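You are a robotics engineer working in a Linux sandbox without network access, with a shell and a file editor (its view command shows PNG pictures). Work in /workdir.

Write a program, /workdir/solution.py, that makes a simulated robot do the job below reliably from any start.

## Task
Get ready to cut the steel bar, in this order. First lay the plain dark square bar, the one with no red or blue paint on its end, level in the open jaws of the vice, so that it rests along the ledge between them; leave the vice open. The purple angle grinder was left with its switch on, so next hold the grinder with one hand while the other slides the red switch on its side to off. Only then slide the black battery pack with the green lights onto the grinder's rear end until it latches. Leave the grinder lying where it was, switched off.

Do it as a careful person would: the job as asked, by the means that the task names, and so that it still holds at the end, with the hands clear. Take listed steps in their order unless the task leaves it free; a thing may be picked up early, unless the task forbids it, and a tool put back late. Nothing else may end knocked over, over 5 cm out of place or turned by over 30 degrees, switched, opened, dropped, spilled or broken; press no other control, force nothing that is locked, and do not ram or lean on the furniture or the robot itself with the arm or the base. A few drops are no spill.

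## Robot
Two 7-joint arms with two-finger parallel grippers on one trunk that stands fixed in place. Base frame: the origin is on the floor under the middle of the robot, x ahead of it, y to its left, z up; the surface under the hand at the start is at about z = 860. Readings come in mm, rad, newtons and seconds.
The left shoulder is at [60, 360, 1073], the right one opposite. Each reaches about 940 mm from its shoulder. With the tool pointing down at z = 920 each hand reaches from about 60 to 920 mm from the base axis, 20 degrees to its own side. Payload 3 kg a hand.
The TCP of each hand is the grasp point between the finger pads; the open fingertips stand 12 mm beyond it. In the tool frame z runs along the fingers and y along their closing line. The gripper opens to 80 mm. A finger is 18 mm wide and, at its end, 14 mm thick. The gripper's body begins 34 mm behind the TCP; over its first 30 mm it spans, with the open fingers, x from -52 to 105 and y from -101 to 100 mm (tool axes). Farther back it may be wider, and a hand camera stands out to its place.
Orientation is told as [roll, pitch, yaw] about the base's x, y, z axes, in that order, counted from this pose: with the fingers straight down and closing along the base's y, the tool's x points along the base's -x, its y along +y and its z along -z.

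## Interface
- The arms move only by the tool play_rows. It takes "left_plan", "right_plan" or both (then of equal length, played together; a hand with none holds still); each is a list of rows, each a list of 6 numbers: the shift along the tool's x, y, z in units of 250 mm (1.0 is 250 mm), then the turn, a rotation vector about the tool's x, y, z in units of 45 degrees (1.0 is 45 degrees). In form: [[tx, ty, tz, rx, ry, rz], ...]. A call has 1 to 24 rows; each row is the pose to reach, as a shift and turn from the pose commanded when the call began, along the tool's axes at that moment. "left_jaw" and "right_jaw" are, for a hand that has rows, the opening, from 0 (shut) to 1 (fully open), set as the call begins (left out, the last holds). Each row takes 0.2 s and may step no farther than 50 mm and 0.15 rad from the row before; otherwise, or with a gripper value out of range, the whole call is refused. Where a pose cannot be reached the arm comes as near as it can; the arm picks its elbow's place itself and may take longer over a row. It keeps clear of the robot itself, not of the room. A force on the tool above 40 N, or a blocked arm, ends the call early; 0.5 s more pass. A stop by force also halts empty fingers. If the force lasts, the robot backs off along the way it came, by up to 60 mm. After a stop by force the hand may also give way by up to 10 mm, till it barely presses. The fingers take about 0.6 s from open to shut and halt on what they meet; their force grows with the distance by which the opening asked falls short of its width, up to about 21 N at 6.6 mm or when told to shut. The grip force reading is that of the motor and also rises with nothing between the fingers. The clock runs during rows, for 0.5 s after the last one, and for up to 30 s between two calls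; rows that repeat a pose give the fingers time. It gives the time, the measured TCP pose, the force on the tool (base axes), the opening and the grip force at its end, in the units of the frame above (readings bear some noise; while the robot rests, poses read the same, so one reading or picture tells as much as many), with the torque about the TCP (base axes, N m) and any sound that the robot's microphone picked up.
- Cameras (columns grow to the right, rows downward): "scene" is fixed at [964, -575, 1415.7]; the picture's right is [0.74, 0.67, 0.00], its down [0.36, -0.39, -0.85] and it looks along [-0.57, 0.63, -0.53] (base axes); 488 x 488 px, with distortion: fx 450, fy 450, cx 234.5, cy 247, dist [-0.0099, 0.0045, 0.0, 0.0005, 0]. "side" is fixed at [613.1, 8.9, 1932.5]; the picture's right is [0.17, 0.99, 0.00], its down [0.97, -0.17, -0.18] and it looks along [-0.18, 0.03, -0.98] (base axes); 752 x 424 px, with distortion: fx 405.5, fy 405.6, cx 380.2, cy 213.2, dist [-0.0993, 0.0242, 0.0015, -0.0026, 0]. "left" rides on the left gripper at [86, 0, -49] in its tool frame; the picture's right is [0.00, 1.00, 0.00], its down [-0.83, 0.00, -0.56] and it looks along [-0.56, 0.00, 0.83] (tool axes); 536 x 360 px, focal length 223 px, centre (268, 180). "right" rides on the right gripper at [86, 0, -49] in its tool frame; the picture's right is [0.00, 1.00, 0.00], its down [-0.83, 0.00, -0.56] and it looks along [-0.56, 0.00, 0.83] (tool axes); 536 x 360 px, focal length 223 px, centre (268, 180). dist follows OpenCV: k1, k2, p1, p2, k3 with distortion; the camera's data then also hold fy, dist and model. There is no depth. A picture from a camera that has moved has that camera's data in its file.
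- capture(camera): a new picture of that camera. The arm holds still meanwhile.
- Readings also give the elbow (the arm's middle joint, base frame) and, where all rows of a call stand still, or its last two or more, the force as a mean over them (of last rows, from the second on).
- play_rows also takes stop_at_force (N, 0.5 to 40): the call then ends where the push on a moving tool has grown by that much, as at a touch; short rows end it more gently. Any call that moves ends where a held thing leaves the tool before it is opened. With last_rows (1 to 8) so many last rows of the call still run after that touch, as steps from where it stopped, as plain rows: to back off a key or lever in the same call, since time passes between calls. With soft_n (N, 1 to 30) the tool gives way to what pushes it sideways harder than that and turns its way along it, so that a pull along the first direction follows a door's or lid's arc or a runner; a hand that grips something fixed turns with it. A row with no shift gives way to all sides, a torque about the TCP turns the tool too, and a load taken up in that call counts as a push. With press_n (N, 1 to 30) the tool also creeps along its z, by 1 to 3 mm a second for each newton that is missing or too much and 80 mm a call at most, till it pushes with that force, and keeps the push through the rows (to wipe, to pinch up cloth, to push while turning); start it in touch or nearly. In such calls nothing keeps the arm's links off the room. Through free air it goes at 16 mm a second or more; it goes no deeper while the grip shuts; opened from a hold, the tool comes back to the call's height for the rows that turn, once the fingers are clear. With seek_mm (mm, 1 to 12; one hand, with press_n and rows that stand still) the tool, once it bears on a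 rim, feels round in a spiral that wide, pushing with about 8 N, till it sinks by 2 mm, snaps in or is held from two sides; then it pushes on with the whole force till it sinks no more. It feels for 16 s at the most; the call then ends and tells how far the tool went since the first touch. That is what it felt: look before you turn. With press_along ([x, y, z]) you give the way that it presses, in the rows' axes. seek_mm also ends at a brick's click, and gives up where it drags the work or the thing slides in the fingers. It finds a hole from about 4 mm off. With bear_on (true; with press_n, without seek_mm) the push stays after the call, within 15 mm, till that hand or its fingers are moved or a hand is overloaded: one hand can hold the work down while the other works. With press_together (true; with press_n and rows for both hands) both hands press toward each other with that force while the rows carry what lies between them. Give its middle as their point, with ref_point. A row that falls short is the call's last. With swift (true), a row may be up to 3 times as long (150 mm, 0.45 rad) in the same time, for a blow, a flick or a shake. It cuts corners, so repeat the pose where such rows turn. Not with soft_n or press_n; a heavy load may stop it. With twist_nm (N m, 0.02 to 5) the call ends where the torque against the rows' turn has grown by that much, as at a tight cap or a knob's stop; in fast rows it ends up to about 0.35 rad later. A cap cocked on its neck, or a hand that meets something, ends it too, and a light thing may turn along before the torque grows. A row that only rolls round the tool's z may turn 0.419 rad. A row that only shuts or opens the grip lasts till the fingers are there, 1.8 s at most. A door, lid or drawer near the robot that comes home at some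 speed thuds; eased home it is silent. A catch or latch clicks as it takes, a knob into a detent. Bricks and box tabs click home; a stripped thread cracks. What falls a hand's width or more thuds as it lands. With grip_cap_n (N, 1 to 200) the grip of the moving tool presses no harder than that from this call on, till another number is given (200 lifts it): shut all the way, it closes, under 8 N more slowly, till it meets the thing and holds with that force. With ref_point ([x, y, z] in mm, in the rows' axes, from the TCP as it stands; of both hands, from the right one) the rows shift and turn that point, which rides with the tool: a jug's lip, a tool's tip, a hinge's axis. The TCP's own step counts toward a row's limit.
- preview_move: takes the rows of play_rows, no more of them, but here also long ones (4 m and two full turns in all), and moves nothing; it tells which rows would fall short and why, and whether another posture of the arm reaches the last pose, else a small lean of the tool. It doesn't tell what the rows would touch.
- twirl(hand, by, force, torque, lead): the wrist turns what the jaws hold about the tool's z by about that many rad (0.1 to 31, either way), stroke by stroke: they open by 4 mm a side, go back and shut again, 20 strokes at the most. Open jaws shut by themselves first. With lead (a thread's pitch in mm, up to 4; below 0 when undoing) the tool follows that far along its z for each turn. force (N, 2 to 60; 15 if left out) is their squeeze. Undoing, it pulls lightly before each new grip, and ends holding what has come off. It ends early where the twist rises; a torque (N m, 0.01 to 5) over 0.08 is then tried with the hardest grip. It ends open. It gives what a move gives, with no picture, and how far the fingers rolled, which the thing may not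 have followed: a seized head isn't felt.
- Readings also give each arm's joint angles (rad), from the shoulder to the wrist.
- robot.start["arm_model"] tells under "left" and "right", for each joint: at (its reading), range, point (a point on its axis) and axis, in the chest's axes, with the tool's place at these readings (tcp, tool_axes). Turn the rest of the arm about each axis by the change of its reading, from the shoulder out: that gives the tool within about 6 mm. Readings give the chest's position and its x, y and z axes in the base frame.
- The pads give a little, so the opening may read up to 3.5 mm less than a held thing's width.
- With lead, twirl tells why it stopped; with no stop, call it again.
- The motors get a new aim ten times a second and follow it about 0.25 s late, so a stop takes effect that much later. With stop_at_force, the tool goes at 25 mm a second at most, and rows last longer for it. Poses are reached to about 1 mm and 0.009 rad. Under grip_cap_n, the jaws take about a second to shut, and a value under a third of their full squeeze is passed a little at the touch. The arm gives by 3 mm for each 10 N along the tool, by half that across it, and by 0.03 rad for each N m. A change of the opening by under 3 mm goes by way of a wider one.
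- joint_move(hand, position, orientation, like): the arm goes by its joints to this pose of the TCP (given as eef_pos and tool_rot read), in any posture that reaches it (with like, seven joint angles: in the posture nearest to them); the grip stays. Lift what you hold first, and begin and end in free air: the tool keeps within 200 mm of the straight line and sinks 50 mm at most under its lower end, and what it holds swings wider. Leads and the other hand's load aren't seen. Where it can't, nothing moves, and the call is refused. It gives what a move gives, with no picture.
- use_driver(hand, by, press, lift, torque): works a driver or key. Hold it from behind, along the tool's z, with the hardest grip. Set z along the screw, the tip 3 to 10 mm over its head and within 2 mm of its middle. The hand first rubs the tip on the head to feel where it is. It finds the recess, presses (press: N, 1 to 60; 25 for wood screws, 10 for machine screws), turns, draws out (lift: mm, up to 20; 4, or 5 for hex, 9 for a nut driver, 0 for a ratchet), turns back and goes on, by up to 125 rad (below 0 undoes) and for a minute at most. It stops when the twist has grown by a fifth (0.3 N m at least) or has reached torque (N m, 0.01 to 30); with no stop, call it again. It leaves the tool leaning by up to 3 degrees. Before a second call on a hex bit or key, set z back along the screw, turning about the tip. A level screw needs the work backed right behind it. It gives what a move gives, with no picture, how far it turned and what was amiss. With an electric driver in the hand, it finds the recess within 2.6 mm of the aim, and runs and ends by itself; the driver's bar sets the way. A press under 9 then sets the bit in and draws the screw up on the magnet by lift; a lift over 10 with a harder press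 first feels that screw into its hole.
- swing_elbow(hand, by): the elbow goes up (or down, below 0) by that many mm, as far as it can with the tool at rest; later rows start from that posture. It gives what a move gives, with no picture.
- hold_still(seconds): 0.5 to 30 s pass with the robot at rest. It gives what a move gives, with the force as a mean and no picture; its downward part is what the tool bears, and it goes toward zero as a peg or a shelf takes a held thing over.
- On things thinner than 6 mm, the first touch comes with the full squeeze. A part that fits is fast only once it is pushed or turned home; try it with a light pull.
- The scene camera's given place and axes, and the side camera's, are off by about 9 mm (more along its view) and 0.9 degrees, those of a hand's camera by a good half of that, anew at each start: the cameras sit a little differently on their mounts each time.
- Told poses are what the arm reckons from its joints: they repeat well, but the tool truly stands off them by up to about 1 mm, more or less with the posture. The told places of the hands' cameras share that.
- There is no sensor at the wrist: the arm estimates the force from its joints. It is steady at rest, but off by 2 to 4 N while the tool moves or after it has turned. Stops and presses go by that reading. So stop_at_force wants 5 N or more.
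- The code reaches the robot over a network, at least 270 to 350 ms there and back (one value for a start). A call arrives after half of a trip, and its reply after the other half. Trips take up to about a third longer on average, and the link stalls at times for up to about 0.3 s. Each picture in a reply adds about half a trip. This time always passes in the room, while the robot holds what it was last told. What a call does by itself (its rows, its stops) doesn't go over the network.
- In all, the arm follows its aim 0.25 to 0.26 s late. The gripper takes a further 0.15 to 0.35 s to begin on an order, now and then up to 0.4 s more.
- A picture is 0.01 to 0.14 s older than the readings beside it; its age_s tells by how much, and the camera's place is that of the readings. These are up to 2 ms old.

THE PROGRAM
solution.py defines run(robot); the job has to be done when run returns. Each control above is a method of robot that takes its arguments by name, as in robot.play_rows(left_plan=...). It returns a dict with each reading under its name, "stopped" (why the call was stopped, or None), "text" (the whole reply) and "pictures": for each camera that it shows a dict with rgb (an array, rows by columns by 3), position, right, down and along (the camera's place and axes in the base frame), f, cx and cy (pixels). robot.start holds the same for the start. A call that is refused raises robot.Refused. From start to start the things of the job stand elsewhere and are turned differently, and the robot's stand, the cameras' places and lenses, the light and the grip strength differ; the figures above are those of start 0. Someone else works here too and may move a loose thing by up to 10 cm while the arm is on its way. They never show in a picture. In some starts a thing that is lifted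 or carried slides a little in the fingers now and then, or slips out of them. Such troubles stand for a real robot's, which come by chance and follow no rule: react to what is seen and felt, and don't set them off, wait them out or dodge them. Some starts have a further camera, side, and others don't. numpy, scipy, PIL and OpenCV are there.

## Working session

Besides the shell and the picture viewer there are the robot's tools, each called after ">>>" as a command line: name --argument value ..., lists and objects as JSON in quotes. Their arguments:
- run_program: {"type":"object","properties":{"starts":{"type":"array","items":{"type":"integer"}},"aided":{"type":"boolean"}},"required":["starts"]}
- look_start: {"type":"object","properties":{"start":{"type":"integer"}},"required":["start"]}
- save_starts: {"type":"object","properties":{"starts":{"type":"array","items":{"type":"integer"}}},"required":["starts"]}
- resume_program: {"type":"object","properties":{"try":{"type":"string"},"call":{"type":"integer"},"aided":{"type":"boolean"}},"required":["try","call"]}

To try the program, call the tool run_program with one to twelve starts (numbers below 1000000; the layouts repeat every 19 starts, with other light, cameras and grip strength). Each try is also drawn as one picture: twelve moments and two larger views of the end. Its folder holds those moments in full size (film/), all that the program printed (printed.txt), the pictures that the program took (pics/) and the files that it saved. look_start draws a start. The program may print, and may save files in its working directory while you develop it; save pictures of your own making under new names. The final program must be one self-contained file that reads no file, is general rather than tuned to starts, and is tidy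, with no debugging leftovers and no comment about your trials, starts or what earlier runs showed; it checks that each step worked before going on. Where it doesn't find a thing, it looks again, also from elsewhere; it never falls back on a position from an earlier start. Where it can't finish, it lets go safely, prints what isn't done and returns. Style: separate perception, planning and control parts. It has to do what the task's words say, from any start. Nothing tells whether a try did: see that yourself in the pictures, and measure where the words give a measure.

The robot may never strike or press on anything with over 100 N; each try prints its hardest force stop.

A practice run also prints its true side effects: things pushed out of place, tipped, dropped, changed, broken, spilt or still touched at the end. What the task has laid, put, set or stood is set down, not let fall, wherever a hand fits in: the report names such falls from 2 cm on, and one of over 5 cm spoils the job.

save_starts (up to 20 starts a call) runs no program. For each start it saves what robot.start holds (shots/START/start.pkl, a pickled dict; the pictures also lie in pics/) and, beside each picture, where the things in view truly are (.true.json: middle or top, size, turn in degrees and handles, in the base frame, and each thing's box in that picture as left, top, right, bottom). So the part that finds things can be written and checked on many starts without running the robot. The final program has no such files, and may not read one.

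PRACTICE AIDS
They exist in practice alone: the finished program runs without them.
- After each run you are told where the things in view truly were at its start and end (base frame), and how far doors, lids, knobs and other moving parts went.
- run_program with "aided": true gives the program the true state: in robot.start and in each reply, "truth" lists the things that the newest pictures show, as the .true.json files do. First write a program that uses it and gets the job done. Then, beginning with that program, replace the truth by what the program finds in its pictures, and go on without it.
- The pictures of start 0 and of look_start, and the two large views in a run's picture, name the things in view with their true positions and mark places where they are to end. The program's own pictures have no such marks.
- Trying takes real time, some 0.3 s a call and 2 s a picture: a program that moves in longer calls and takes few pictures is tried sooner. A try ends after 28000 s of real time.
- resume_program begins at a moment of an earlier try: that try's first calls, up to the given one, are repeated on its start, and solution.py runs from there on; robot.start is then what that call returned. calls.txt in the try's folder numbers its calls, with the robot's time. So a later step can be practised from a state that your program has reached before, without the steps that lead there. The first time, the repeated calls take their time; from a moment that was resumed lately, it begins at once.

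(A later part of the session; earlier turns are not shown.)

View /tmp/a.png

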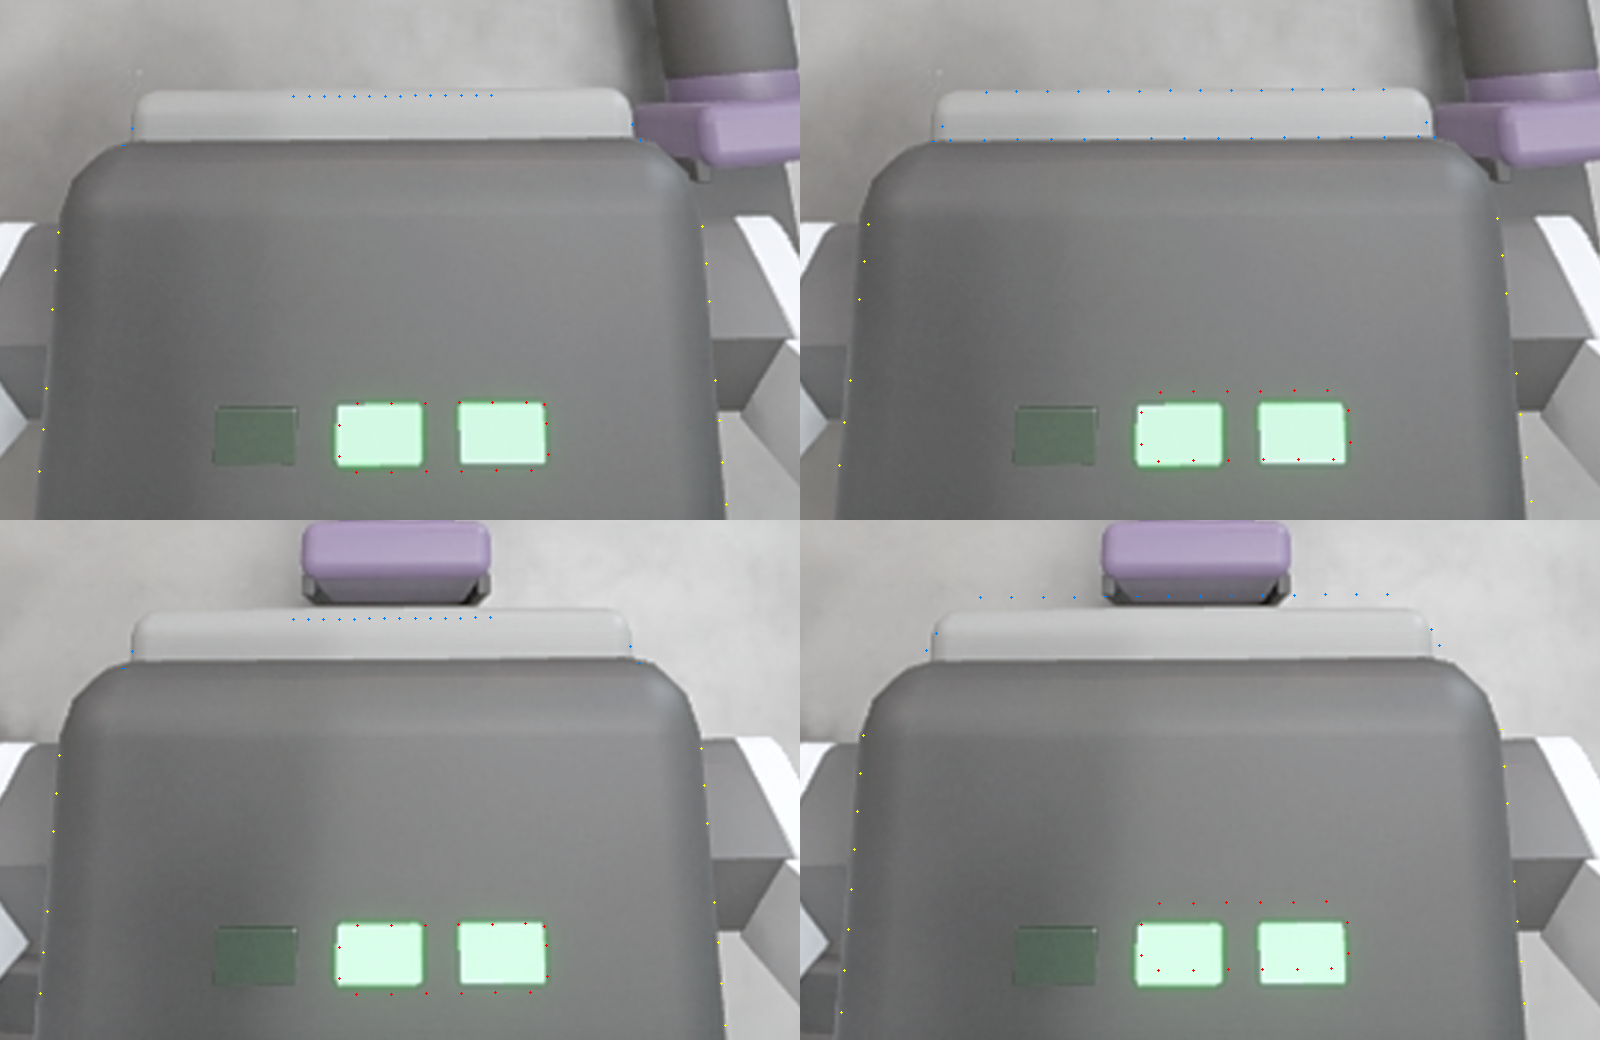

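```bash
cd /workdir; ls; ls p v runs | head -120; wc -l p/*
```

```text
ba0.py
build.sh
dev.py
ed.py
mont.py
orth.py
p
pics
runs
s.sh
sheet.py
shots
solution.py
src
srch.py
srch2.py
stage_drop.py
stage_move.py
stage_pack.py
start0
suffix.py
t1.py
t10.py
t11.py
t12.py
t13.py
t14.py
t15.py
t16.py
t17.py
t18.py
t19.py
t2.py
t20.py
t21.py
t22.py
t23.py
t24.py
t25.py
t26.py
t27.py
t28.py
t29.py
t3.py
t30.py
t31.py
t32.py
t33.py
t34.py
t35.py
t36.py
t37.py
t38.py
t39.py
t4.py
t40.py
t41.py
t42.py
t43.py
t44.py
t45.py
t46.py
t47.py
t48.py
t49.py
t5.py
t50.py
t51.py
t52.py
t53.py
t54.py
t55.py
t56.py
t57.py
t58.py
t59.py
t6.py
t60.py
t61.py
t62.py
t63.py
t64.py
t7.py
t8.py
t9.py
tbl.py
tbl.txt
tune.py
v
p:
00_head.py
10_shapes.py
20_models.py
30_percept.py
35_scene.py
40_arm.py
45_plan.py
50_hand.py
60_job.py

runs:
002_start0
003_start1
004_start0
005_start0
006_start0
007_start0
008_start0
009_start0
009_start1
009_start2
009_start3
009_start4
009_start5
009_start6
009_start7
009_start8
009_start9
010_start0
011_start13
011_start32
011_start51
012_start0
013_start0
014_start2
014_start4
014_start6
015_start0
015_start1
015_start10
015_start11
015_start3
015_start4
015_start5
015_start7
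015_start8
015_start9
016_start7
017_start7
018_start12
018_start14
018_start15
018_start16
018_start17
018_start18
018_start19
018_start20
018_start21
018_start22
018_start23
018_start24
019_start14
019_start9
020_start100
020_start101
020_start102
021_start25
021_start26
021_start27
021_start28
021_start29
021_start30
022_start25
022_start26
022_start27
022_start28
022_start30
023_start31
023_start33
023_start34
024_start35
024_start36
024_start37
024_start38
024_start39
024_start40
025_start31
025_start34
025_start36
025_start38
025_start39
025_start41
025_start42
025_start43
025_start44
025_start45
026_start46
026_start47
026_start48
026_start49
026_start50
026_start52
026_start53
026_start54
027_start200
027_start201
027_start202
027_start203
028_start202
029_start46
029_start47
029_start55
029_start56
029_start57
029_start58
030_start59
030_start60
030_start61
030_start62
  102 p/00_head.py
  112 p/10_shapes.py
   87 p/20_models.py
  258 p/30_percept.py
  210 p/35_scene.py
   93 p/40_arm.py
  368 p/45_plan.py
   94 p/50_hand.py
  421 p/60_job.py
 1745 total
```

```bash
cd /workdir; cat p/00_head.py p/10_shapes.py p/20_models.py
```

```text
"""Get ready to cut the steel bar: bar into the vice, grinder switched off, battery pack on.

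Lengths are in mm, and angles in degrees where nothing else is said. A pose is a 4 x 4 matrix.
The parts, in order: geometry, models of the things, perception, planning, control, the job.
"""
from collections import namedtuple
from functools import cache
from itertools import chain, islice, product

import cv2
import numpy as np
from scipy.optimize import least_squares
from scipy.spatial.transform import Rotation

SIDES = {"left": 1, "right": -1}


class GiveUp(Exception):
    """The job cannot be taken any further."""


class Retry(Exception):
    """An attempt at a step went wrong in a way that a fresh attempt may mend."""
    blame = 0.5


class NoWay(Retry):
    """The arm cannot make a move, so a fresh attempt needs another plan."""
    blame = np.inf


class Slip(Retry):
    """The load has slid in the fingers or out of them, which may happen with any plan."""
    blame = 0.1


# ----------------------------------------------------------------------------------------------
# Geometry
# ----------------------------------------------------------------------------------------------

def frame(position=(0, 0, 0), rotation=np.eye(3)):
    pose = np.eye(4)
    pose[:3, :3], pose[:3, 3] = rotation, position
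    return pose


def shift(x=0, y=0, z=0):
    return frame((x, y, z))


def above(pose, height):
    return shift(z=height) @ pose


def turn(axes, *angles):
    """Turns about the named axes, each one about the axes that the turns before it left."""
    pose = np.eye(4)
    for axis, angle in zip(axes, angles):
        pose = pose @ frame(rotation=Rotation.from_euler(axis, angle, degrees=True).as_matrix())
    return pose


def inverse(pose):
    return frame(-pose[:3, 3] @ pose[:3, :3], pose[:3, :3].T)


def apply(pose, points):
    return np.asarray(points, float) @ pose[:3, :3].T + pose[:3, 3]


def unit(vectors):
    return vectors / np.maximum(np.linalg.norm(vectors, axis=-1, keepdims=True), 1e-9)


def heading(pose):
    return np.degrees(np.arctan2(pose[1, 0], pose[0, 0]))


def difference(a, b):
    """The distance and the angle between two poses."""
    angle = Rotation.from_matrix(a[:3, :3].T @ b[:3, :3]).magnitude()
    return np.linalg.norm(a[:3, 3] - b[:3, 3]), np.degrees(angle)


def line(start, end, step, angle_step):
    """Poses on the straight way to the end, without the start, no farther apart than the steps."""
    distance, angle = difference(start, end)
    count = max(1, int(np.ceil(max(distance / step, angle / angle_step))))
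    spin = Rotation.from_matrix(start[:3, :3].T @ end[:3, :3]).as_rotvec()
    return [frame(start[:3, 3] + share * (end - start)[:3, 3],
                  start[:3, :3] @ Rotation.from_rotvec(share * spin).as_matrix())
            for share in np.arange(1, count + 1) / count]


def rigid(axes):
    """The rotation matrix nearest to three rounded axes."""
    u, _, v = np.linalg.svd(np.array(axes, float).T)
    return u @ v


DOWN = turn("y", 180)

Part = namedtuple("Part", "planes edges rounding tone")


def prism(corners, span, axis, rounding, tone):
    """A convex outline drawn out along an axis; the rounding is added all round it."""
    corners = np.c_[corners, np.zeros(len(corners))]
    up = np.array([0, 0, 1.0])
    normals = unit(np.cross(np.roll(corners, -1, 0) - corners, up))
    planes = [np.r_[-up, -span[0]], np.r_[up, span[1]]]
    edges = []
    for k, corner in enumerate(corners):
        planes.append(np.r_[normals[k], normals[k] @ corner])
        edges.append([corner + span[0] * up, corner + span[1] * up, normals[k - 1], normals[k]])
        for level, lid in zip(span, (-up, up)):
            edges.append([corners[k - 1] + level * up, corner + level * up, normals[k - 1], lid])
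    planes, roll = np.array(planes), "zxy".index(axis)
    planes = np.c_[np.roll(planes[:, :3], roll, 1), planes[:, 3] + rounding]
    return Part(planes, np.roll(edges, roll, 2), rounding, tone)


def box(x, y, z, tone="any", rounding=0):
    (x0, x1), (y0, y1), z = np.sort([x, y, z]) + [rounding, -rounding]
    return prism([(x0, y0), (x1, y0), (x1, y1), (x0, y1)], z, "z", rounding, tone)


def rod(axis, span, centre, radius, tone="any", rounding=0):
    """A cylinder; its centre is given in the two axes that follow its own in x, y, z, x, y."""
    angles = np.linspace(0, 2 * np.pi, 24 if radius > 14 else 10, endpoint=False)
    corners = centre + (radius - rounding) * np.c_[np.cos(angles), np.sin(angles)]
    return prism(corners, np.add(span, [rounding, -rounding]), axis, rounding, tone)


def moved(part, pose):
    normals = part.planes[:, :3] @ pose[:3, :3].T
    edges = np.concatenate([apply(pose, part.edges[:, :2]), part.edges[:, 2:] @ pose[:3, :3].T], 1)
    return part._replace(planes=np.c_[normals, part.planes[:, 3] + normals @ pose[:3, 3]], edges=edges)


class Shape:
    """A rigid thing made of convex parts, with samples along their edges."""

    def __init__(self, *parts, spacing=4.0):
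        self.tones = np.array([part.tone for part in parts])
        self.planes = np.vstack([part.planes for part in parts])
        self.firsts = np.cumsum([0] + [len(part.planes) for part in parts[:-1]])
        edges = np.vstack([part.edges for part in parts])
        owners = np.repeat(np.arange(len(parts)), [len(part.edges) for part in parts])
        lengths = np.linalg.norm(edges[:, 1] - edges[:, 0], axis=1)
        counts = np.ceil(lengths / spacing).astype(int)
        shares = np.concatenate([(np.arange(count) + 0.5) / count for count in counts])[:, None]
        start, end, *self.faces = np.repeat(edges, counts, 0).transpose(1, 0, 2)
        self.points, self.along = start + shares * (end - start), unit(end - start)
        self.owners = np.repeat(owners, counts)
        self.rounding = np.array([part.rounding for part in parts])[self.owners, None]
        self.rim = self.points + self.rounding * unit(self.faces[0] + self.faces[1])
        self.middle = (self.rim.min(0) + self.rim.max(0)) / 2
        self.radius = np.linalg.norm(self.rim - self.middle, axis=1).max() + spacing

    def bottom(self, pose):
        """The height of the shape's lowest point at this pose."""
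        return (apply(pose, self.points)[:, 2:] - self.rounding).min()

    def resting(self, orientation, level=0):
        """The pose with this orientation at which the shape rests on the level."""
        return above(orientation, level - self.bottom(orientation))

    def distance(self, points):
        """How far each point lies outside the shape, at least."""
        heights = points @ self.planes[:, :3].T - self.planes[:, 3]
        return np.maximum.reduceat(heights, self.firsts, axis=1).min(1)

    def crossings(self, eye, points):
        """Where the ray to each point enters each part: 0 at the eye, 1 at the point, else inf."""
        start = self.planes[:, :3] @ eye - self.planes[:, 3] + 0.3
        rate = (points - eye) @ self.planes[:, :3].T + 1e-9
        share = -start / rate
        enter = np.maximum.reduceat(np.where(rate < 0, share, 0), self.firsts, axis=1)
        leave = np.minimum.reduceat(np.where(rate > 0, share, np.inf), self.firsts, axis=1)
        return np.where(enter < leave, enter, np.inf)

    def outline(self, eye):
        """The contours seen from the eye: points, outward normals, and the tones on either side."""
        rays = self.points - eye
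        facing = [(rays * face).sum(1) < 0 for face in self.faces]
        across = np.cross(self.along, unit(rays))
        on = (facing[0] != facing[1]) & (np.linalg.norm(across, axis=1) > 0.4)
        normals = unit(across[on])
        normals *= np.sign((normals * (self.faces[0] + self.faces[1])[on]).sum(1, keepdims=True))
        points, owners = self.points[on] + self.rounding[on] * normals, self.owners[on]
        shares = self.crossings(eye, points + 0.8 * normals)
        shares[np.arange(len(points)), owners] = np.inf
        nearest = shares.min(1)
        inner = self.tones[owners]
        outer = np.where(np.isinf(nearest), "bench", self.tones[shares.argmin(1)])
        seen = (nearest > 1 - 1.5 / np.linalg.norm(rays[on], axis=1)) & (inner != "bulk")
        seen &= (inner != outer) | (inner == "any")
        return points[seen], normals[seen], inner[seen], outer[seen]


Thing = namedtuple("Thing", "shape pose")


def gap(firsts, seconds, least=30):
    """The distance between two groups of things, as far as it is under the least."""
    for pair in product(firsts, seconds):
        for one, other in (pair, pair[::-1]):
            points = apply(inverse(other.pose) @ one.pose, one.shape.rim)
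            near = points[np.linalg.norm(points - other.shape.middle, axis=1) < other.shape.radius + least]
            least = other.shape.distance(near).min(initial=least) if len(near) else least
    return least


# ----------------------------------------------------------------------------------------------
# Models of the things. A part's tone tells how it looks; "bulk" is room that a part may take up.
# ----------------------------------------------------------------------------------------------

# The bar: its origin is its middle, and x runs along it.
BAR_LENGTH, BAR_WIDTH = 220, 12
BAR = Shape(box((-110, 110), (-6, 6), (-6, 6), "dark"))
RAISED_BAR = Shape(box((-110, 110), (-6, 6), (-6, 6)))
BAR_CORE = Shape(box((-105, 105), (-0.5, 0.5), (-0.5, 0.5)))
BAR_LINE = Shape(box((-260, 260), (-6, 6), (-6, 6)))

# The vice: its origin is on the bench under the middle of the ledge, and x runs toward the screw.
LEDGE_TOP, GAP_MIDDLE, GAP_WIDTH, JAW_END = 85, 3, 30, 50
BOLTS = list(product((-33, 108.5), (-63, 63)))
VICE = Shape(
    box((-56, 137), (-74.5, 74.5), (0, 13), "dark", 2),
    box((-50, -19), (-50, 50), (13, 94), "any", 3),
    box((-19, -12), (-50, 50), (60, 95)),
    box((-12, 12), (-50, 50), (25, LEDGE_TOP)),
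    box((18.5, 44), (-50, 50), (85.5, 95)),
    box((44, 77.5), (-50, 50), (30, 95), "any", 4),
    box((-12, 139), (-39.5, 39.5), (13, 25)),
    box((117, 137.5), (-24, 24), (25, 76.5), "any", 6),
    rod("x", (77, 187), (0, 56), 8.5),
    rod("x", (187, 211), (0, 56), 12),
    moved(rod("y", (-60, 60), (0, 0), 9, "bulk"), shift(200, 0, 56) @ turn("x", 24)),
    *[rod("z", (13, 21), centre, 9) for centre in BOLTS])
BAR_HOME = shift(GAP_MIDDLE, 0, LEDGE_TOP + BAR_WIDTH / 2) @ turn("z", 90)

# The grinder, lying disc up: its origin is on the bench under the disc, x runs toward the head
# and the switch is on the side of -y. The pack slides down the rear of the foot, between rails.
FOOT_MIDDLE, FOOT_WIDTH, FOOT_DEPTH, FOOT_TOP, RAIL_TOP = -232, 74, 20, 85, 74
HANDLE_GRIP, HANDLE_WIDTH, AXIS_LEVEL = -120, 31, 36
SWITCH_ON, SWITCH_OFF, SWITCH_LENGTH, SWITCH_SIDE, RIDGE = -95, -107, 30, -34.5, -92
GRINDER = Shape(
    box((-241.7, -222.3), (-36.8, 36.8), (1, 84.5), "purple", 5),
    box((-248.5, -241.7), (31.7, 36.7), (7, RAIL_TOP), "dark"),
    box((-248.5, -241.7), (-36.7, -31.7), (7, RAIL_TOP), "dark"),
    box((-294, -241.7), (-34, 34), (1, 6), "dark", 1),
    rod("x", (-222.3, -210), (0, 35), 26, "purple"),
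    rod("x", (-210, -141), (0, 35), 27, "dark"),
    rod("x", (-141, -126), (0, 35), 27.5, "purple"),
    rod("x", (-126, -50), (0, 35), 31, "purple"),
    rod("z", (0, 80), (0, 0), 36, "bulk"),
    rod("z", (82, 85), (0, 0), 62.5, "dark"),
    rod("z", (85, 85.5), (0, 0), 44.5),
    *[moved(box((62, 69), (-19, 19), (72, 96), "bulk"), turn("z", a)) for a in range(125, 300, 32)],
    rod("y", (-146, -54), (36.5, 0), 15.5, "dark"),
    rod("y", (-54, -46), (36.5, 0), 25, "bulk"))

# The battery pack: its origin is its middle, x runs out of its slide plate and z out of its lights.
PACK_SIZE, PLATE_END, PACK_WEIGHT = np.array([52, 72, 105]), -50, 6
PACK = Shape(
    box((-25.2, 19.8), (-35.6, 35.6), (-52.2, 53), "dark", 7),
    box((15, 26), (-30, 30), (PLATE_END, 45.5), "any", 3),
    box((19.8, 20), (-30, 30), (PLATE_END, 45.5)),
    box((-31.5, -25), (-15, 15), (35.5, 48.5), "purple"),
    box((-10.5, -5), (-16.2, 4), (52, 53.3), "green"))
TAB_POINTS = [*product([-31.5], (-10, 0, 10), (39, 45)), *product([-29], (-15, 15), (39, 45)),
              *product([-29], (-10, 0, 10), (35.5, 48.5))]
LIGHT_POINTS = list(product((-11, -8, -5), (-14, -6, 2), [53.3]))
PACK_HOME = shift(-270.5, 0, 61)
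PACK_FACES = [turn("x", angle) for angle in (0, 90, 180, 270)] + [turn("y", 90), turn("y", -86)]
PACK_TWINS = [shift(-2.7) @ turn(axis, 180) @ shift(2.7) for axis in "xyz"]

SHAPES = {"vice": VICE, "grinder": GRINDER, "pack": PACK, "bar": BAR}

# The hand, in the tool's frame.
FULL_OPENING, FINGER_REACH, FINGER_WIDTH, FINGER_THICKNESS = 80, 12, 18, 14
CAMERA = frame((86, 0, -49.1), rigid([(0, 1, 0), (-0.827, 0, -0.562), (-0.562, 0, 0.827)]))
PALM = Shape(
    box((-22, 22), (-103, 103), (-125, -34), "bulk", 4),
    box((-20, 20), (0, 95), (-155, -110), "bulk", 8),
    box((-53, -30), (-17, 17), (-80, -45), "bulk"),
    box((70, 107), (-16, 16), (-80, -50), "bulk", 4),
    box((20, 80), (-6, 6), (-98, -70), "bulk"),
    box((-46, 46), (-46, 46), (-260, -105), "bulk", 30), spacing=9)


@cache
def fingers(opening, slack=0):
    steps = ((9, (0, 14), (-5, FINGER_REACH)), (10, (6, 20), (-13, -5)), (11, (8, 26), (-34, -13)))
    grow = np.array([-slack, slack])
    return Shape(*[box(grow + (-x, x), side * (opening / 2 + grow + y), grow + z, "bulk")
                   for side in (-1, 1) for x, y, z in steps], spacing=6)
```

```bash
cd /workdir; cat p/30_percept.py p/35_scene.py
```

```text
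# ----------------------------------------------------------------------------------------------
# Perception
# ----------------------------------------------------------------------------------------------

BENCH_GUESS = 860
CHANNELS = ("light", "purple", "green", "red", "blue")


class Shot:
    """One picture from a hand's camera."""

    def __init__(self, eye, picture, opening):
        self.eye, self.focal = eye, picture["f"]
        self.centre = np.array([picture["cx"], picture["cy"]]) - 0.5
        self.told = frame(picture["position"], rigid([picture[k] for k in ("right", "down", "along")]))
        self.fingers = fingers(round(opening), slack=3)
        rgb = np.float32(picture["rgb"]) + 2
        cast = np.median((rgb / rgb.mean(2, keepdims=True)).reshape(-1, 3), 0)
        self.rgb = rgb / cast
        red, green, blue = cv2.GaussianBlur(self.rgb, (0, 0), 0.7).transpose(2, 0, 1)
        light = (red + green + blue) / 3 + 10
        hues = (np.minimum(red, blue) - green, green - np.maximum(red, blue),
                red - np.maximum(green, blue), blue - np.maximum(red, green))
        self.looks = np.dstack([np.log(light)] + [np.clip(hue / light, 0, 1) for hue in hues])

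    @property
    def pose(self):
        return shift(*-self.eye.offset) @ self.told @ self.eye.correction

    @property
    def tool(self):
        return shift(*-self.eye.offset) @ self.told @ shift(*-self.eye.mount) @ inverse(CAMERA)

    def project(self, points):
        local = apply(inverse(self.pose), points)
        return local[..., :2] / np.maximum(local[..., 2:], 1) * self.focal + self.centre

    def shows(self, points, others=()):
        """Which points lie in the picture and are hidden neither by fingers nor by other things."""
        pixels = self.project(points)
        seen = ((pixels > 3) & (pixels < np.array(self.rgb.shape[1::-1]) - 4)).all(1)
        for shape, pose in (Thing(self.fingers, self.tool), *others):
            back = inverse(pose)
            shares = shape.crossings(apply(back, self.pose[:3, 3]), apply(back, points[seen]))
            seen[seen] = shares.min(1) > 0.998
        return seen

    def sample(self, image, pixels):
        """The image's values at a table of pixel positions."""
        return cv2.remap(image, np.float32(pixels), None, cv2.INTER_LINEAR,
                         borderMode=cv2.BORDER_REPLICATE)


class Eye:
    """A hand's camera. It learns from its own pictures how it sits on its mount."""

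    def __init__(self):
        self.correction, self.offset, self.mount = np.eye(4), np.zeros(3), np.zeros(3)
        self.ties, self.views, self.matches = np.eye(6, 7) * np.repeat([0.3, 0.1], 3)[:, None], [], []
        self.sift = cv2.SIFT_create(1500, contrastThreshold=0.012, enable_precise_upscale=True)

    def take(self, picture, tool, opening):
        """Makes a shot of the picture, and ties its told place to the tool's own readings.

        The two differ by an offset in the base frame, and by a shift of the camera on its mount.
        """
        shot = Shot(self, picture, opening)
        self.ties = np.r_[self.ties, np.c_[np.eye(3), shot.told[:3, :3], (shot.told - tool @ CAMERA)[:3, 3]]]
        self.offset, self.mount = np.split(np.linalg.lstsq(self.ties[:, :6], self.ties[:, 6], None)[0], 2)
        return shot

    def learn(self, shot):
        """Matches the shot's features with those of the earlier shots."""
        grey = np.uint8(255 * np.clip(shot.rgb.mean(2) / 255, 0, 1) ** 0.7)
        keys, marks = self.sift.detectAndCompute(grey, None)
        if len(keys) < 2:
            return
        pixels = np.array([key.pt for key in keys])
        rays = unit(np.c_[(pixels - shot.centre) / shot.focal, np.ones(len(keys))])
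        free = shot.shows(apply(shot.pose, 300 * rays))
        rays, marks = rays[free], np.sqrt(marks / marks.sum(1, keepdims=True))[free]
        for k, (_, old_rays, old_marks) in enumerate(self.views):
            for best, *rest in cv2.BFMatcher().knnMatch(marks, old_marks, k=2):
                if rest and best.distance < 0.8 * rest[0].distance:
                    self.matches.append([len(self.views), k, *rays[best.queryIdx], *old_rays[best.trainIdx]])
        self.views.append((shot.told, rays, marks))

    def calibrate(self, focal):
        """Finds the correction under which matched rays meet, and gives the points where they do."""
        told = np.array([view[0] for view in self.views])

        def correction(x):
            return frame(x[:3], Rotation.from_rotvec(x[3:], degrees=True).as_matrix())

        def meet(x, matches):
            first, second = (told @ correction(x))[matches[:, :2].astype(int).T]
            a = np.einsum("nij,nj->ni", first[:, :3, :3], matches[:, 2:5])
            b = np.einsum("nij,nj->ni", second[:, :3, :3], matches[:, 5:])
            across, base = np.cross(a, b), (second - first)[:, :3, 3]
            sine = np.linalg.norm(across, axis=1) + 1e-9
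            depths = np.array([(np.cross(base, ray) * across).sum(1) / sine ** 2 for ray in (b, a)])
            miss = (base * across).sum(1) / sine / (np.hypot(*depths) + 1) * focal
            sound = (sine > 0.1) & (depths.min(0) > 60) & (depths.max(0) < 900)
            return miss, first[:, :3, 3] + a * depths[0, :, None] - self.offset, sound

        x, matches = np.zeros(6), np.array(self.matches).reshape(-1, 8)
        miss, points, sound = meet(x, matches)
        matches = matches[sound & (abs(miss) < 16) & (abs(points[:, 2] - BENCH_GUESS) < 150)]
        prior = 0.3 / np.repeat([6, 0.6], 3)
        for scale in (4, 1.5, 0.5, 0.3):
            x = least_squares(lambda x: np.r_[meet(x, matches)[0], x * prior], x,
                              loss="cauchy", f_scale=scale).x
        self.correction = correction(x)
        miss, points, _ = meet(x, matches)
        return points[abs(miss) < 0.7]


def commonest(values, width):
    """The place where the values lie thickest."""
    peak = values[np.argmax((abs(values[:, None] - values) < width).sum(1))]
    return np.median(values[abs(values - peak) < 2 * width])


def contrast(steps, inner, outer):
    """How well changes of the looks, going outward, fit the edge between two tones: 0 to 1."""
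    light, purple, green = steps[..., 0], steps[..., 1], steps[..., 2]
    inner, outer = inner[:, None], outer[:, None]
    fit = np.select(
        [inner == "green", inner == "purple", outer == "purple", (inner == "dark") & (outer == "bench")],
        [3 * green, -3 * purple + 0.3 * abs(light), 3 * purple + 0.3 * abs(light), light], abs(light))
    return np.clip(np.where(inner == "green", -fit, fit) / 0.3, 0, 1)


Edges = namedtuple("Edges", "points normals scale offsets weights")


def measure_edges(shape, pose, shot, others, reach):
    """The picture's edges within reach (px) of each contour point of the shape at this pose."""
    camera = shot.pose
    points, normals, inner, outer = shape.outline(apply(inverse(pose), camera[:3, 3]))
    points, normals = apply(pose, points), normals @ pose[:3, :3].T
    seen = shot.shows(points, others)
    if not seen.any():
        return None
    points, normals, inner, outer = points[seen], normals[seen], inner[seen], outer[seen]
    pixels = shot.project(points)
    across = unit((normals @ camera[:3, :3])[:, :2])
    scale = ((shot.project(points + 0.1 * normals) - pixels) * across).sum(1) / 0.1
    places = np.arange(-reach - 2, reach + 2.1, 0.5)
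    track = pixels[:, None] + places[:, None] * across[:, None]
    aside = across[:, None, ::-1] * [-1, 1]
    colours = sum(shot.sample(shot.rgb, track + k * aside) for k in (-1.2, 0, 1.2))
    looks = shot.sample(shot.looks[..., :3], track)
    slope = np.linalg.norm(colours[:, 5:-1] - colours[:, 1:-5], axis=2)
    slope += np.linalg.norm(colours[:, 4:-2] - colours[:, 2:-4], axis=2)
    before, peak, after = slope[:, :-2], slope[:, 1:-1], slope[:, 2:]
    offsets = places[4:-4] + 0.25 * (before - after) / np.minimum(before - 2 * peak + after, -1e-6)
    weights = contrast(looks[:, 7:-1] - looks[:, 1:-7], inner, outer) * (peak > before) * (peak >= after)
    return Edges(points, normals, scale, np.clip(offsets, -reach, reach), weights)


Fit = namedtuple("Fit", "pose quality count")
ON_BENCH = np.array([20, 20, 0.2, 0.1, 0.1, 10])
UNTURNED = np.array([20, 20, 0.2, 0.1, 0.1, 0.3])


def refine(shape, pose, shots, others=(), freedom=ON_BENCH, axes=np.eye(3), widths=(3, 1.5, 0.8, 0.6)):
    """Draws the shape's contours onto the pictures' edges.

    The freedom tells how far the pose may be off, in shifts along and turns about the axes. The
    quality is the share of the contour that has found its edge.
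    """
    basis = np.kron(np.diag([1, np.pi / 180]), axes) * freedom
    total = np.zeros(6)
    for width in widths:
        found = [measure_edges(shape, pose, shot, others, np.ceil(3 * width)) for shot in shots]
        found = [edges for edges in found if edges]
        if not found:
            return Fit(pose, 0.0, 0)
        points, normals, scale, offsets, weights = map(np.concatenate, zip(*found))
        pivot = apply(pose, shape.middle)
        rates = np.c_[normals, np.cross(points - pivot, normals)] @ basis * scale[:, None]
        step = np.zeros(6)
        for _ in range(8):
            pull = weights * np.exp(-0.5 * ((offsets - (rates @ step)[:, None]) / width) ** 2)
            pull /= (pull.sum(1, keepdims=True) + 0.15) * 4 * width ** 2
            system = rates.T * pull.sum(1) @ rates + np.eye(6)
            step = np.linalg.solve(system, rates.T @ (pull * offsets).sum(1) - total)
        total += step
        slide, spin = np.split(basis @ step, 2)
        pose = frame(pivot + slide, Rotation.from_rotvec(spin).as_matrix()) @ shift(*-pivot) @ pose
    near = abs(offsets - (rates @ step)[:, None]) < np.maximum(1, 0.8 * scale)[:, None]
    return Fit(pose, (weights * near).max(1).mean(), len(points))


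class Overview:
    """The shots' edges and colours, less the known things, as seen from straight above at any level."""

    CELL, LAYER = 4, 12

    def __init__(self, shots, bench, low, high, known=()):
        self.shots, self.bench, self.known, self.layers = shots, bench, known, {}
        self.grid = np.dstack(np.meshgrid(*[np.arange(a, b, self.CELL) for a, b in zip(low, high)]))

    def layer(self, index):
        if index not in self.layers:
            points = np.dstack([self.grid, np.full(self.grid.shape[:2], self.bench + index * self.LAYER)])
            total, weights = 0, 0.3
            for shot in self.shots:
                rays = unit(points - shot.pose[:3, 3])
                coarse = points[::3, ::3]
                seen = np.float32(shot.shows(coarse.reshape(-1, 3), self.known)).reshape(coarse.shape[:2])
                weight = cv2.resize(seen, points.shape[1::-1]) * np.float32(rays[..., 2:] ** 4)[..., 0]
                looks = shot.sample(shot.looks[..., :3], shot.project(points))
                gx, gy = (cv2.Sobel(looks[..., 0], -1, *order) / 4 for order in ((1, 0), (0, 1)))
                size = np.hypot(gx, gy) + 1e-6
                gx, gy, strength = gx / size, gy / size, size / (size + 0.25)
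                maps = np.dstack([gx, gy, gx * gx - gy * gy, 2 * gx * gy]) * strength[..., None]
                maps = np.dstack([maps, np.clip(looks[..., 1:] * 6 - 0.4, 0, 1)])
                total, weights = total + maps * weight[..., None], weights + weight[..., None]
            self.layers[index] = cv2.GaussianBlur(total / weights, (0, 0), 0.6).transpose(2, 0, 1).copy()
        return self.layers[index]

    def propose(self, shape, rest, count, sweep=360):
        """The likeliest poses of a shape that lies on the bench as in the pose at rest."""
        points, normals, inner, outer = shape.outline(apply(inverse(rest), (0, 0, 5000)))
        some = slice(None, None, len(points) // 110 + 1)
        points, normals = apply(rest, points)[some], (normals @ rest[:3, :3].T)[some]
        inner, outer, halves = inner[some], outer[some], np.int32(normals @ (0.5, 1, 0) > 0)
        margin = int(abs(np.hypot(*points[:, :2].T)).max() / self.CELL) + 3
        rows, columns = np.array(self.grid.shape[:2])
        levels = np.int32((points[:, 2] - 1) / self.LAYER)
        layers = {k: np.pad(self.layer(k), ((0, 0), (margin, margin), (margin, margin))) for k in set(levels)}
        best, yaws = np.full((rows, columns), -np.inf), np.zeros((rows, columns))

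        def window(level, place):
            column, row = np.rint(place[:2] / self.CELL).astype(int) + margin
            return layers[level][:, row:row + rows, column:column + columns]

        for yaw in np.arange(0, sweep, max(3, 110 // margin)):
            spin, sides = turn("z", yaw), np.zeros((2, rows, columns), np.float32)
            for point, normal, level, tone, behind, side in zip(
                    apply(spin, points), apply(spin, normals), levels, inner, outer, halves):
                (nx, ny, _), maps, score = np.float32(normal), window(level, point), sides[side]
                if tone == "dark" and behind == "bench":
                    score += nx * maps[0] + ny * maps[1]
                else:
                    score += (nx * nx - ny * ny) * maps[2] + 2 * nx * ny * maps[3]
                if tone in CHANNELS:
                    score += 2 * window(level, point - 4 * normal)[3 + CHANNELS.index(tone)]
            score = sides.min(0)
            yaws[score > best], best = yaw, np.maximum(best, score)
        peaks = np.argwhere(best == cv2.dilate(best, np.ones((7, 7))))
        peaks = peaks[np.argsort(-best[tuple(peaks.T)])]
        poses = (shift(*self.grid[k], self.bench) @ turn("z", yaws[k]) @ rest for k in map(tuple, peaks))
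        return list(islice((pose for pose in poses if gap([Thing(shape, pose)], self.known) > -12), count))


def looks_down(camera):
    """Whether a camera at this pose is steep enough to tell how a thing on the bench is turned."""
    return camera[2, 2] < -0.35


def slide_along(pose, shots, others):
    """Shifts the bar's pose along its line to where the pictures show both of its sides."""
    middles = np.arange(-150, 151, 2)
    score = -0.002 * abs(middles)
    for shot in shots:
        edges = measure_edges(BAR_LINE, pose, shot, others, 1.5)
        if edges:
            places = apply(inverse(pose), edges.points)[:, 0]
            score += (abs(places - middles[:, None]) < BAR_LENGTH / 2) @ (edges.weights.max(1) - 0.25)
    return pose @ shift(middles[score.argmax()])


def painted(pose, shots, others):
    """Whether the bar at this pose bears red or blue paint."""
    points = apply(pose, np.linspace((-BAR_LENGTH / 2, 0, 2), (BAR_LENGTH / 2, 0, 2), 56))
    paint, views = np.zeros(len(points)), np.zeros(len(points))
    for shot in shots:
        seen = shot.shows(points, others)
        paint += seen * (shot.sample(shot.looks[..., 3:], shot.project(points)[None])[0].max(1) > 0.45)
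        views += seen
    return (paint > views / 2).sum() >= 2


def credit(pack, shots, others):
    """A pose of the pack gains by each mark, purple tab or green lights, that shows where it should; else it loses."""
    def verdict(channel, points, share, enough):
        points, channel = apply(pack, points), CHANNELS.index(channel)
        hues = np.concatenate([shot.sample(shot.looks[..., channel], shot.project(points)[None])[0][
            shot.shows(points, [Thing(PACK, pack), *others])] for shot in shots])
        return 1 if len(hues) < 6 else 1.1 if np.quantile(hues, share) > enough else 0.65

    return verdict("purple", TAB_POINTS, 0.8, 0.035) * verdict("green", LIGHT_POINTS, 1, 0.1)


def switch_place(grinder, shot, others):
    """Where along the grinder the red switch is, going by its front end; None if that is not seen."""
    along = np.arange(SWITCH_OFF, SWITCH_ON + SWITCH_LENGTH, 0.5)
    levels = np.arange(AXIS_LEVEL - 6, AXIS_LEVEL + 7)
    points = apply(grinder, [(x, SWITCH_SIDE, z) for z in levels for x in along])
    seen = shot.shows(points, others).reshape(len(levels), -1)
    red = shot.sample(shot.looks[..., 3], shot.project(points)[None]).reshape(seen.shape) > 0.35
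    clear, covered = seen.mean(0) > 0.5, (red & seen).mean(0) > 0.35
    if covered.sum() < 10 or not clear[along > along[covered].max()].all():
        return None
    return along[covered].max() - SWITCH_LENGTH / 2


class Scene:
    """Where the bench and the things on it are."""

    AREA = (180, -760), (1040, 760)
    SURE = {"vice": 0.42, "grinder": 0.45, "pack": 0.45, "bar": 0.5}
    RESTS = {"vice": np.eye(4), "grinder": np.eye(4), "pack": PACK.resting(np.eye(4)),
             "bar": BAR.resting(np.eye(4))}
    FALLS = {"pack": [PACK.resting(turn(axis, angle)) for axis in "xy" for angle in range(30, 360, 30)],
             "bar": [BAR.resting(turn("y", way * angle)) for way in (1, -1) for angle in (7, 14, 22, 32)]
             + [BAR.resting(np.eye(4), level) for level in (13, 65, LEDGE_TOP, LEDGE_TOP + 10)]}

    def __init__(self):
        self.bench, self.poses, self.first_seen, self.last_seen = BENCH_GUESS, {}, {}, {}

    def things(self, *without):
        return [Thing(SHAPES[name], pose) for name, pose in self.poses.items() if name not in without]

    def forget(self, name, pose):
        """The thing's place is no longer known; it is likely to be near this pose."""
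        self.poses.pop(name, None)
        self.last_seen[name] = pose

    def map_bench(self, shots, points):
        """Finds the bench's height and all things. The points are places that were seen twice."""
        heights = np.sort(points[:, 2])
        if len(heights) > 50:
            self.bench = commonest(heights[:len(heights) // 3], 2)
        overview = Overview(shots, self.bench, *self.AREA)
        loose = ON_BENCH + [0, 0, 5, 0, 0, 0]
        for name, rest in self.RESTS.items():
            self.pick(name, self.guesses(name, overview, rest), shots, loose)
        levels = [self.poses[name][2, 3] for name in ("vice", "grinder") if name in self.poses]
        self.bench = np.mean(levels or self.bench)
        for name, pose in self.poses.items():
            pose[2, 3] = self.bench + self.RESTS[name][2, 3]

    @staticmethod
    def guesses(name, overview, *rests):
        count, sweep = (8, 180) if name == "bar" else (3, 360)
        return [pose for rest in rests for pose in overview.propose(SHAPES[name], rest, count, sweep)]

    def fit(self, name, pose, shots, others, freedom=ON_BENCH):
        shape = RAISED_BAR if name == "bar" and pose[2, 3] > self.bench + BAR_WIDTH else SHAPES[name]
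        fit = refine(shape, pose, shots, others, freedom, turn("z", heading(pose))[:3, :3])
        return fit._replace(quality=fit.quality * min(1, fit.count / 50))

    def examine(self, name, guess, shots, others, freedom=ON_BENCH):
        """The thing's fit near a rough guess; its quality is naught if it cannot be that thing."""
        fit = self.fit(name, guess, shots, others, freedom)
        if name == "bar" and fit.quality > 0.3:
            slid = self.fit(name, slide_along(fit.pose, shots, others), shots, others, freedom)
            fit = max(slid, fit, key=lambda fit: fit.quality)
            if painted(slid.pose, shots, others) or gap([Thing(BAR_CORE, fit.pose)], others) < -1.5:
                return fit._replace(quality=0.0)
        shape = SHAPES[name]
        if shape.bottom(fit.pose) < self.bench - 8 or gap([Thing(shape, fit.pose)], others) < -8:
            return fit._replace(quality=0.0)
        return fit._replace(quality=fit.quality * (credit(fit.pose, shots, others) if name == "pack" else 1))

    def pick(self, name, guesses, shots, freedom=ON_BENCH):
        """Notes the best fitting guess as the thing's pose, if it fits well."""
        fits = [self.examine(name, pose, shots, self.things(name), freedom) for pose in guesses]
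        best = max(fits, key=lambda fit: fit.quality)
        if best.quality > self.SURE[name]:
            self.poses[name] = best.pose
            self.first_seen.setdefault(name, best.pose[:3, 3])
        return best.quality > self.SURE[name]

    def locate(self, name, shots, around=None):
        """Looks for the thing, which may have fallen, round the given place or else all over the bench."""
        low, high = self.AREA if around is None else (around[:2] - 280, around[:2] + 280)
        overview, falls = Overview(shots, self.bench, low, high, self.things(name)), self.FALLS.get(name, [])
        guesses = self.guesses(name, overview, self.RESTS[name], *falls)
        if name in self.last_seen:
            guesses += [self.last_seen[name], SHAPES[name].resting(self.last_seen[name], self.bench)]
        if name == "bar" and "vice" in self.poses:
            guesses += [self.poses["vice"] @ shift(aside) @ BAR_HOME for aside in (-6, 0, 6)]
        if name == "pack":
            guesses += [pose @ twin for pose in guesses for twin in PACK_TWINS]
        freedom = ON_BENCH + 8 * np.array([0, 0, 1, name == "pack", 1, 0]) * bool(falls)
        if not self.pick(name, guesses, shots, freedom):
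            return False
        if SHAPES[name].bottom(self.poses[name]) < self.bench + 4:
            self.pick(name, [self.settled(name)], shots)
        return True

    def settled(self, name):
        """The thing's pose put onto the bench, and flat on its nearest face if it has nothing to lean on."""
        shape, pose = SHAPES[name], self.poses[name]
        ups = [pose[:3, :3] @ face[2, :3] for face in (PACK_FACES if name == "pack" else [np.eye(4)])]
        up = max(ups, key=lambda up: up[2])
        if up[2] > (0.98 if gap([Thing(shape, pose)], self.things(name)) > 5 else 0.9995):
            pose = frame(pose[:3, 3], Rotation.from_rotvec(np.cross(up, (0, 0, 1))).as_matrix() @ pose[:3, :3])
        return shape.resting(pose, self.bench)

    def track(self, name, shot, others=()):
        """Measures the thing anew, provided that it is still about where it was."""
        pose, others = self.poses[name], [*self.things(name), *others]
        fit = self.fit(name, pose, [shot], others, ON_BENCH if looks_down(shot.pose) else UNTURNED)
        if looks_down(shot.pose) and fit.quality < 0.7:
            overview = Overview([shot], self.bench, pose[:2, 3] - 300, pose[:2, 3] + 300)
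            for guess in self.guesses(name, overview, shift(*-pose[:2, 3], -self.bench) @ pose):
                if difference(guess, pose)[0] < 70:
                    rival = self.examine(name, guess, [shot], others)
                    fit = rival if rival.quality > fit.quality + 0.1 else fit
        if fit.quality > 0.75 * self.SURE[name]:
            self.poses[name] = fit.pose
        return fit.quality > 0.75 * self.SURE[name]

    def on_ledge(self, bar):
        """Whether the bar at this pose lies level along the vice's ledge."""
        bar = shift(-GAP_MIDDLE, 0, -LEDGE_TOP - BAR_WIDTH / 2) @ inverse(self.poses["vice"]) @ bar
        aside, _, up = abs(apply(bar, [(-JAW_END, 0, 0), (JAW_END, 0, 0)])).max(0)
        return aside < (GAP_WIDTH - BAR_WIDTH) / 2 + 2 and up < 4 and abs(bar[1, 3]) < JAW_END - 5

    def at_home(self, pack):
        """Whether the pack at this pose sits at the lower end of the grinder's rails."""
        return max(difference(self.poses["grinder"] @ PACK_HOME, pack)) < 7

    def shows_pack_fitted(self, shot):
        self.track("grinder", shot)
        self.poses["pack"] = self.poses["grinder"] @ PACK_HOME
        return self.track("pack", shot) and self.at_home(self.poses["pack"])


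def lights_fit(pack, shot):
    """Whether the pack at this pose accounts for the green lights, if the picture shows them from near."""
    rows = np.nonzero((shot.looks[..., 2] > 0.12) & (shot.rgb[..., 1] > 120))[0]
    due = shot.project(apply(pack, LIGHT_POINTS))[:, 1]
    return len(rows) < 100 or abs(np.quantile(rows, (0.03, 0.97)).mean() - (due.min() + due.max()) / 2) < 15


def pack_in_hand(grasp, shot, others):
    """The tool's pose on the pack that it holds, which may have slid between the pads, or None.

    One picture hardly tells a shift from a tilt, so the simplest account is preferred: the pack has
    not slid, it has slid straight down, or it has also tilted.
    """
    closing = shot.tool[:3, 1]
    axes = rigid([np.cross(closing, (0, 0, 1)), closing, (0, 0, 1)])
    straight, free = np.array([(1, 2, 3, 0.3, 0.3, 0.3), (10, 2, 10, 0.5, 10, 0.5)])

    def attempt(freedom, x, drop, tilt):
        pose = above(shot.tool, -drop) @ shift(x) @ turn("y", tilt) @ inverse(grasp)
        fit = refine(PACK, pose, [shot], others, freedom, axes, widths=(5, 3, 1.5, 1))
        trust = min(1, fit.count / 40) * (credit(fit.pose, [shot], others) if lights_fit(fit.pose, shot) else 0.4)
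        return fit._replace(quality=fit.quality * trust - 0.002 * np.linalg.norm((x, drop, tilt)))

    best = attempt(straight, 0, 0, 0)
    for freedom, slides in ((straight, product([0], range(3, 43, 3), [0])),
                            (free, product((-8, 0, 8), range(-6, 43, 6), range(-36, 37, 12)))):
        if best.quality < 0.6:
            rival = max((attempt(freedom, *slide) for slide in slides), key=lambda fit: fit.quality)
            best = rival if rival.quality > best.quality + 0.2 else best
    aside = closing * (closing @ (best.pose - shot.tool @ inverse(grasp))[:3, 3])
    return inverse(shift(*-aside) @ best.pose) @ shot.tool if best.quality > 0.45 else None
```

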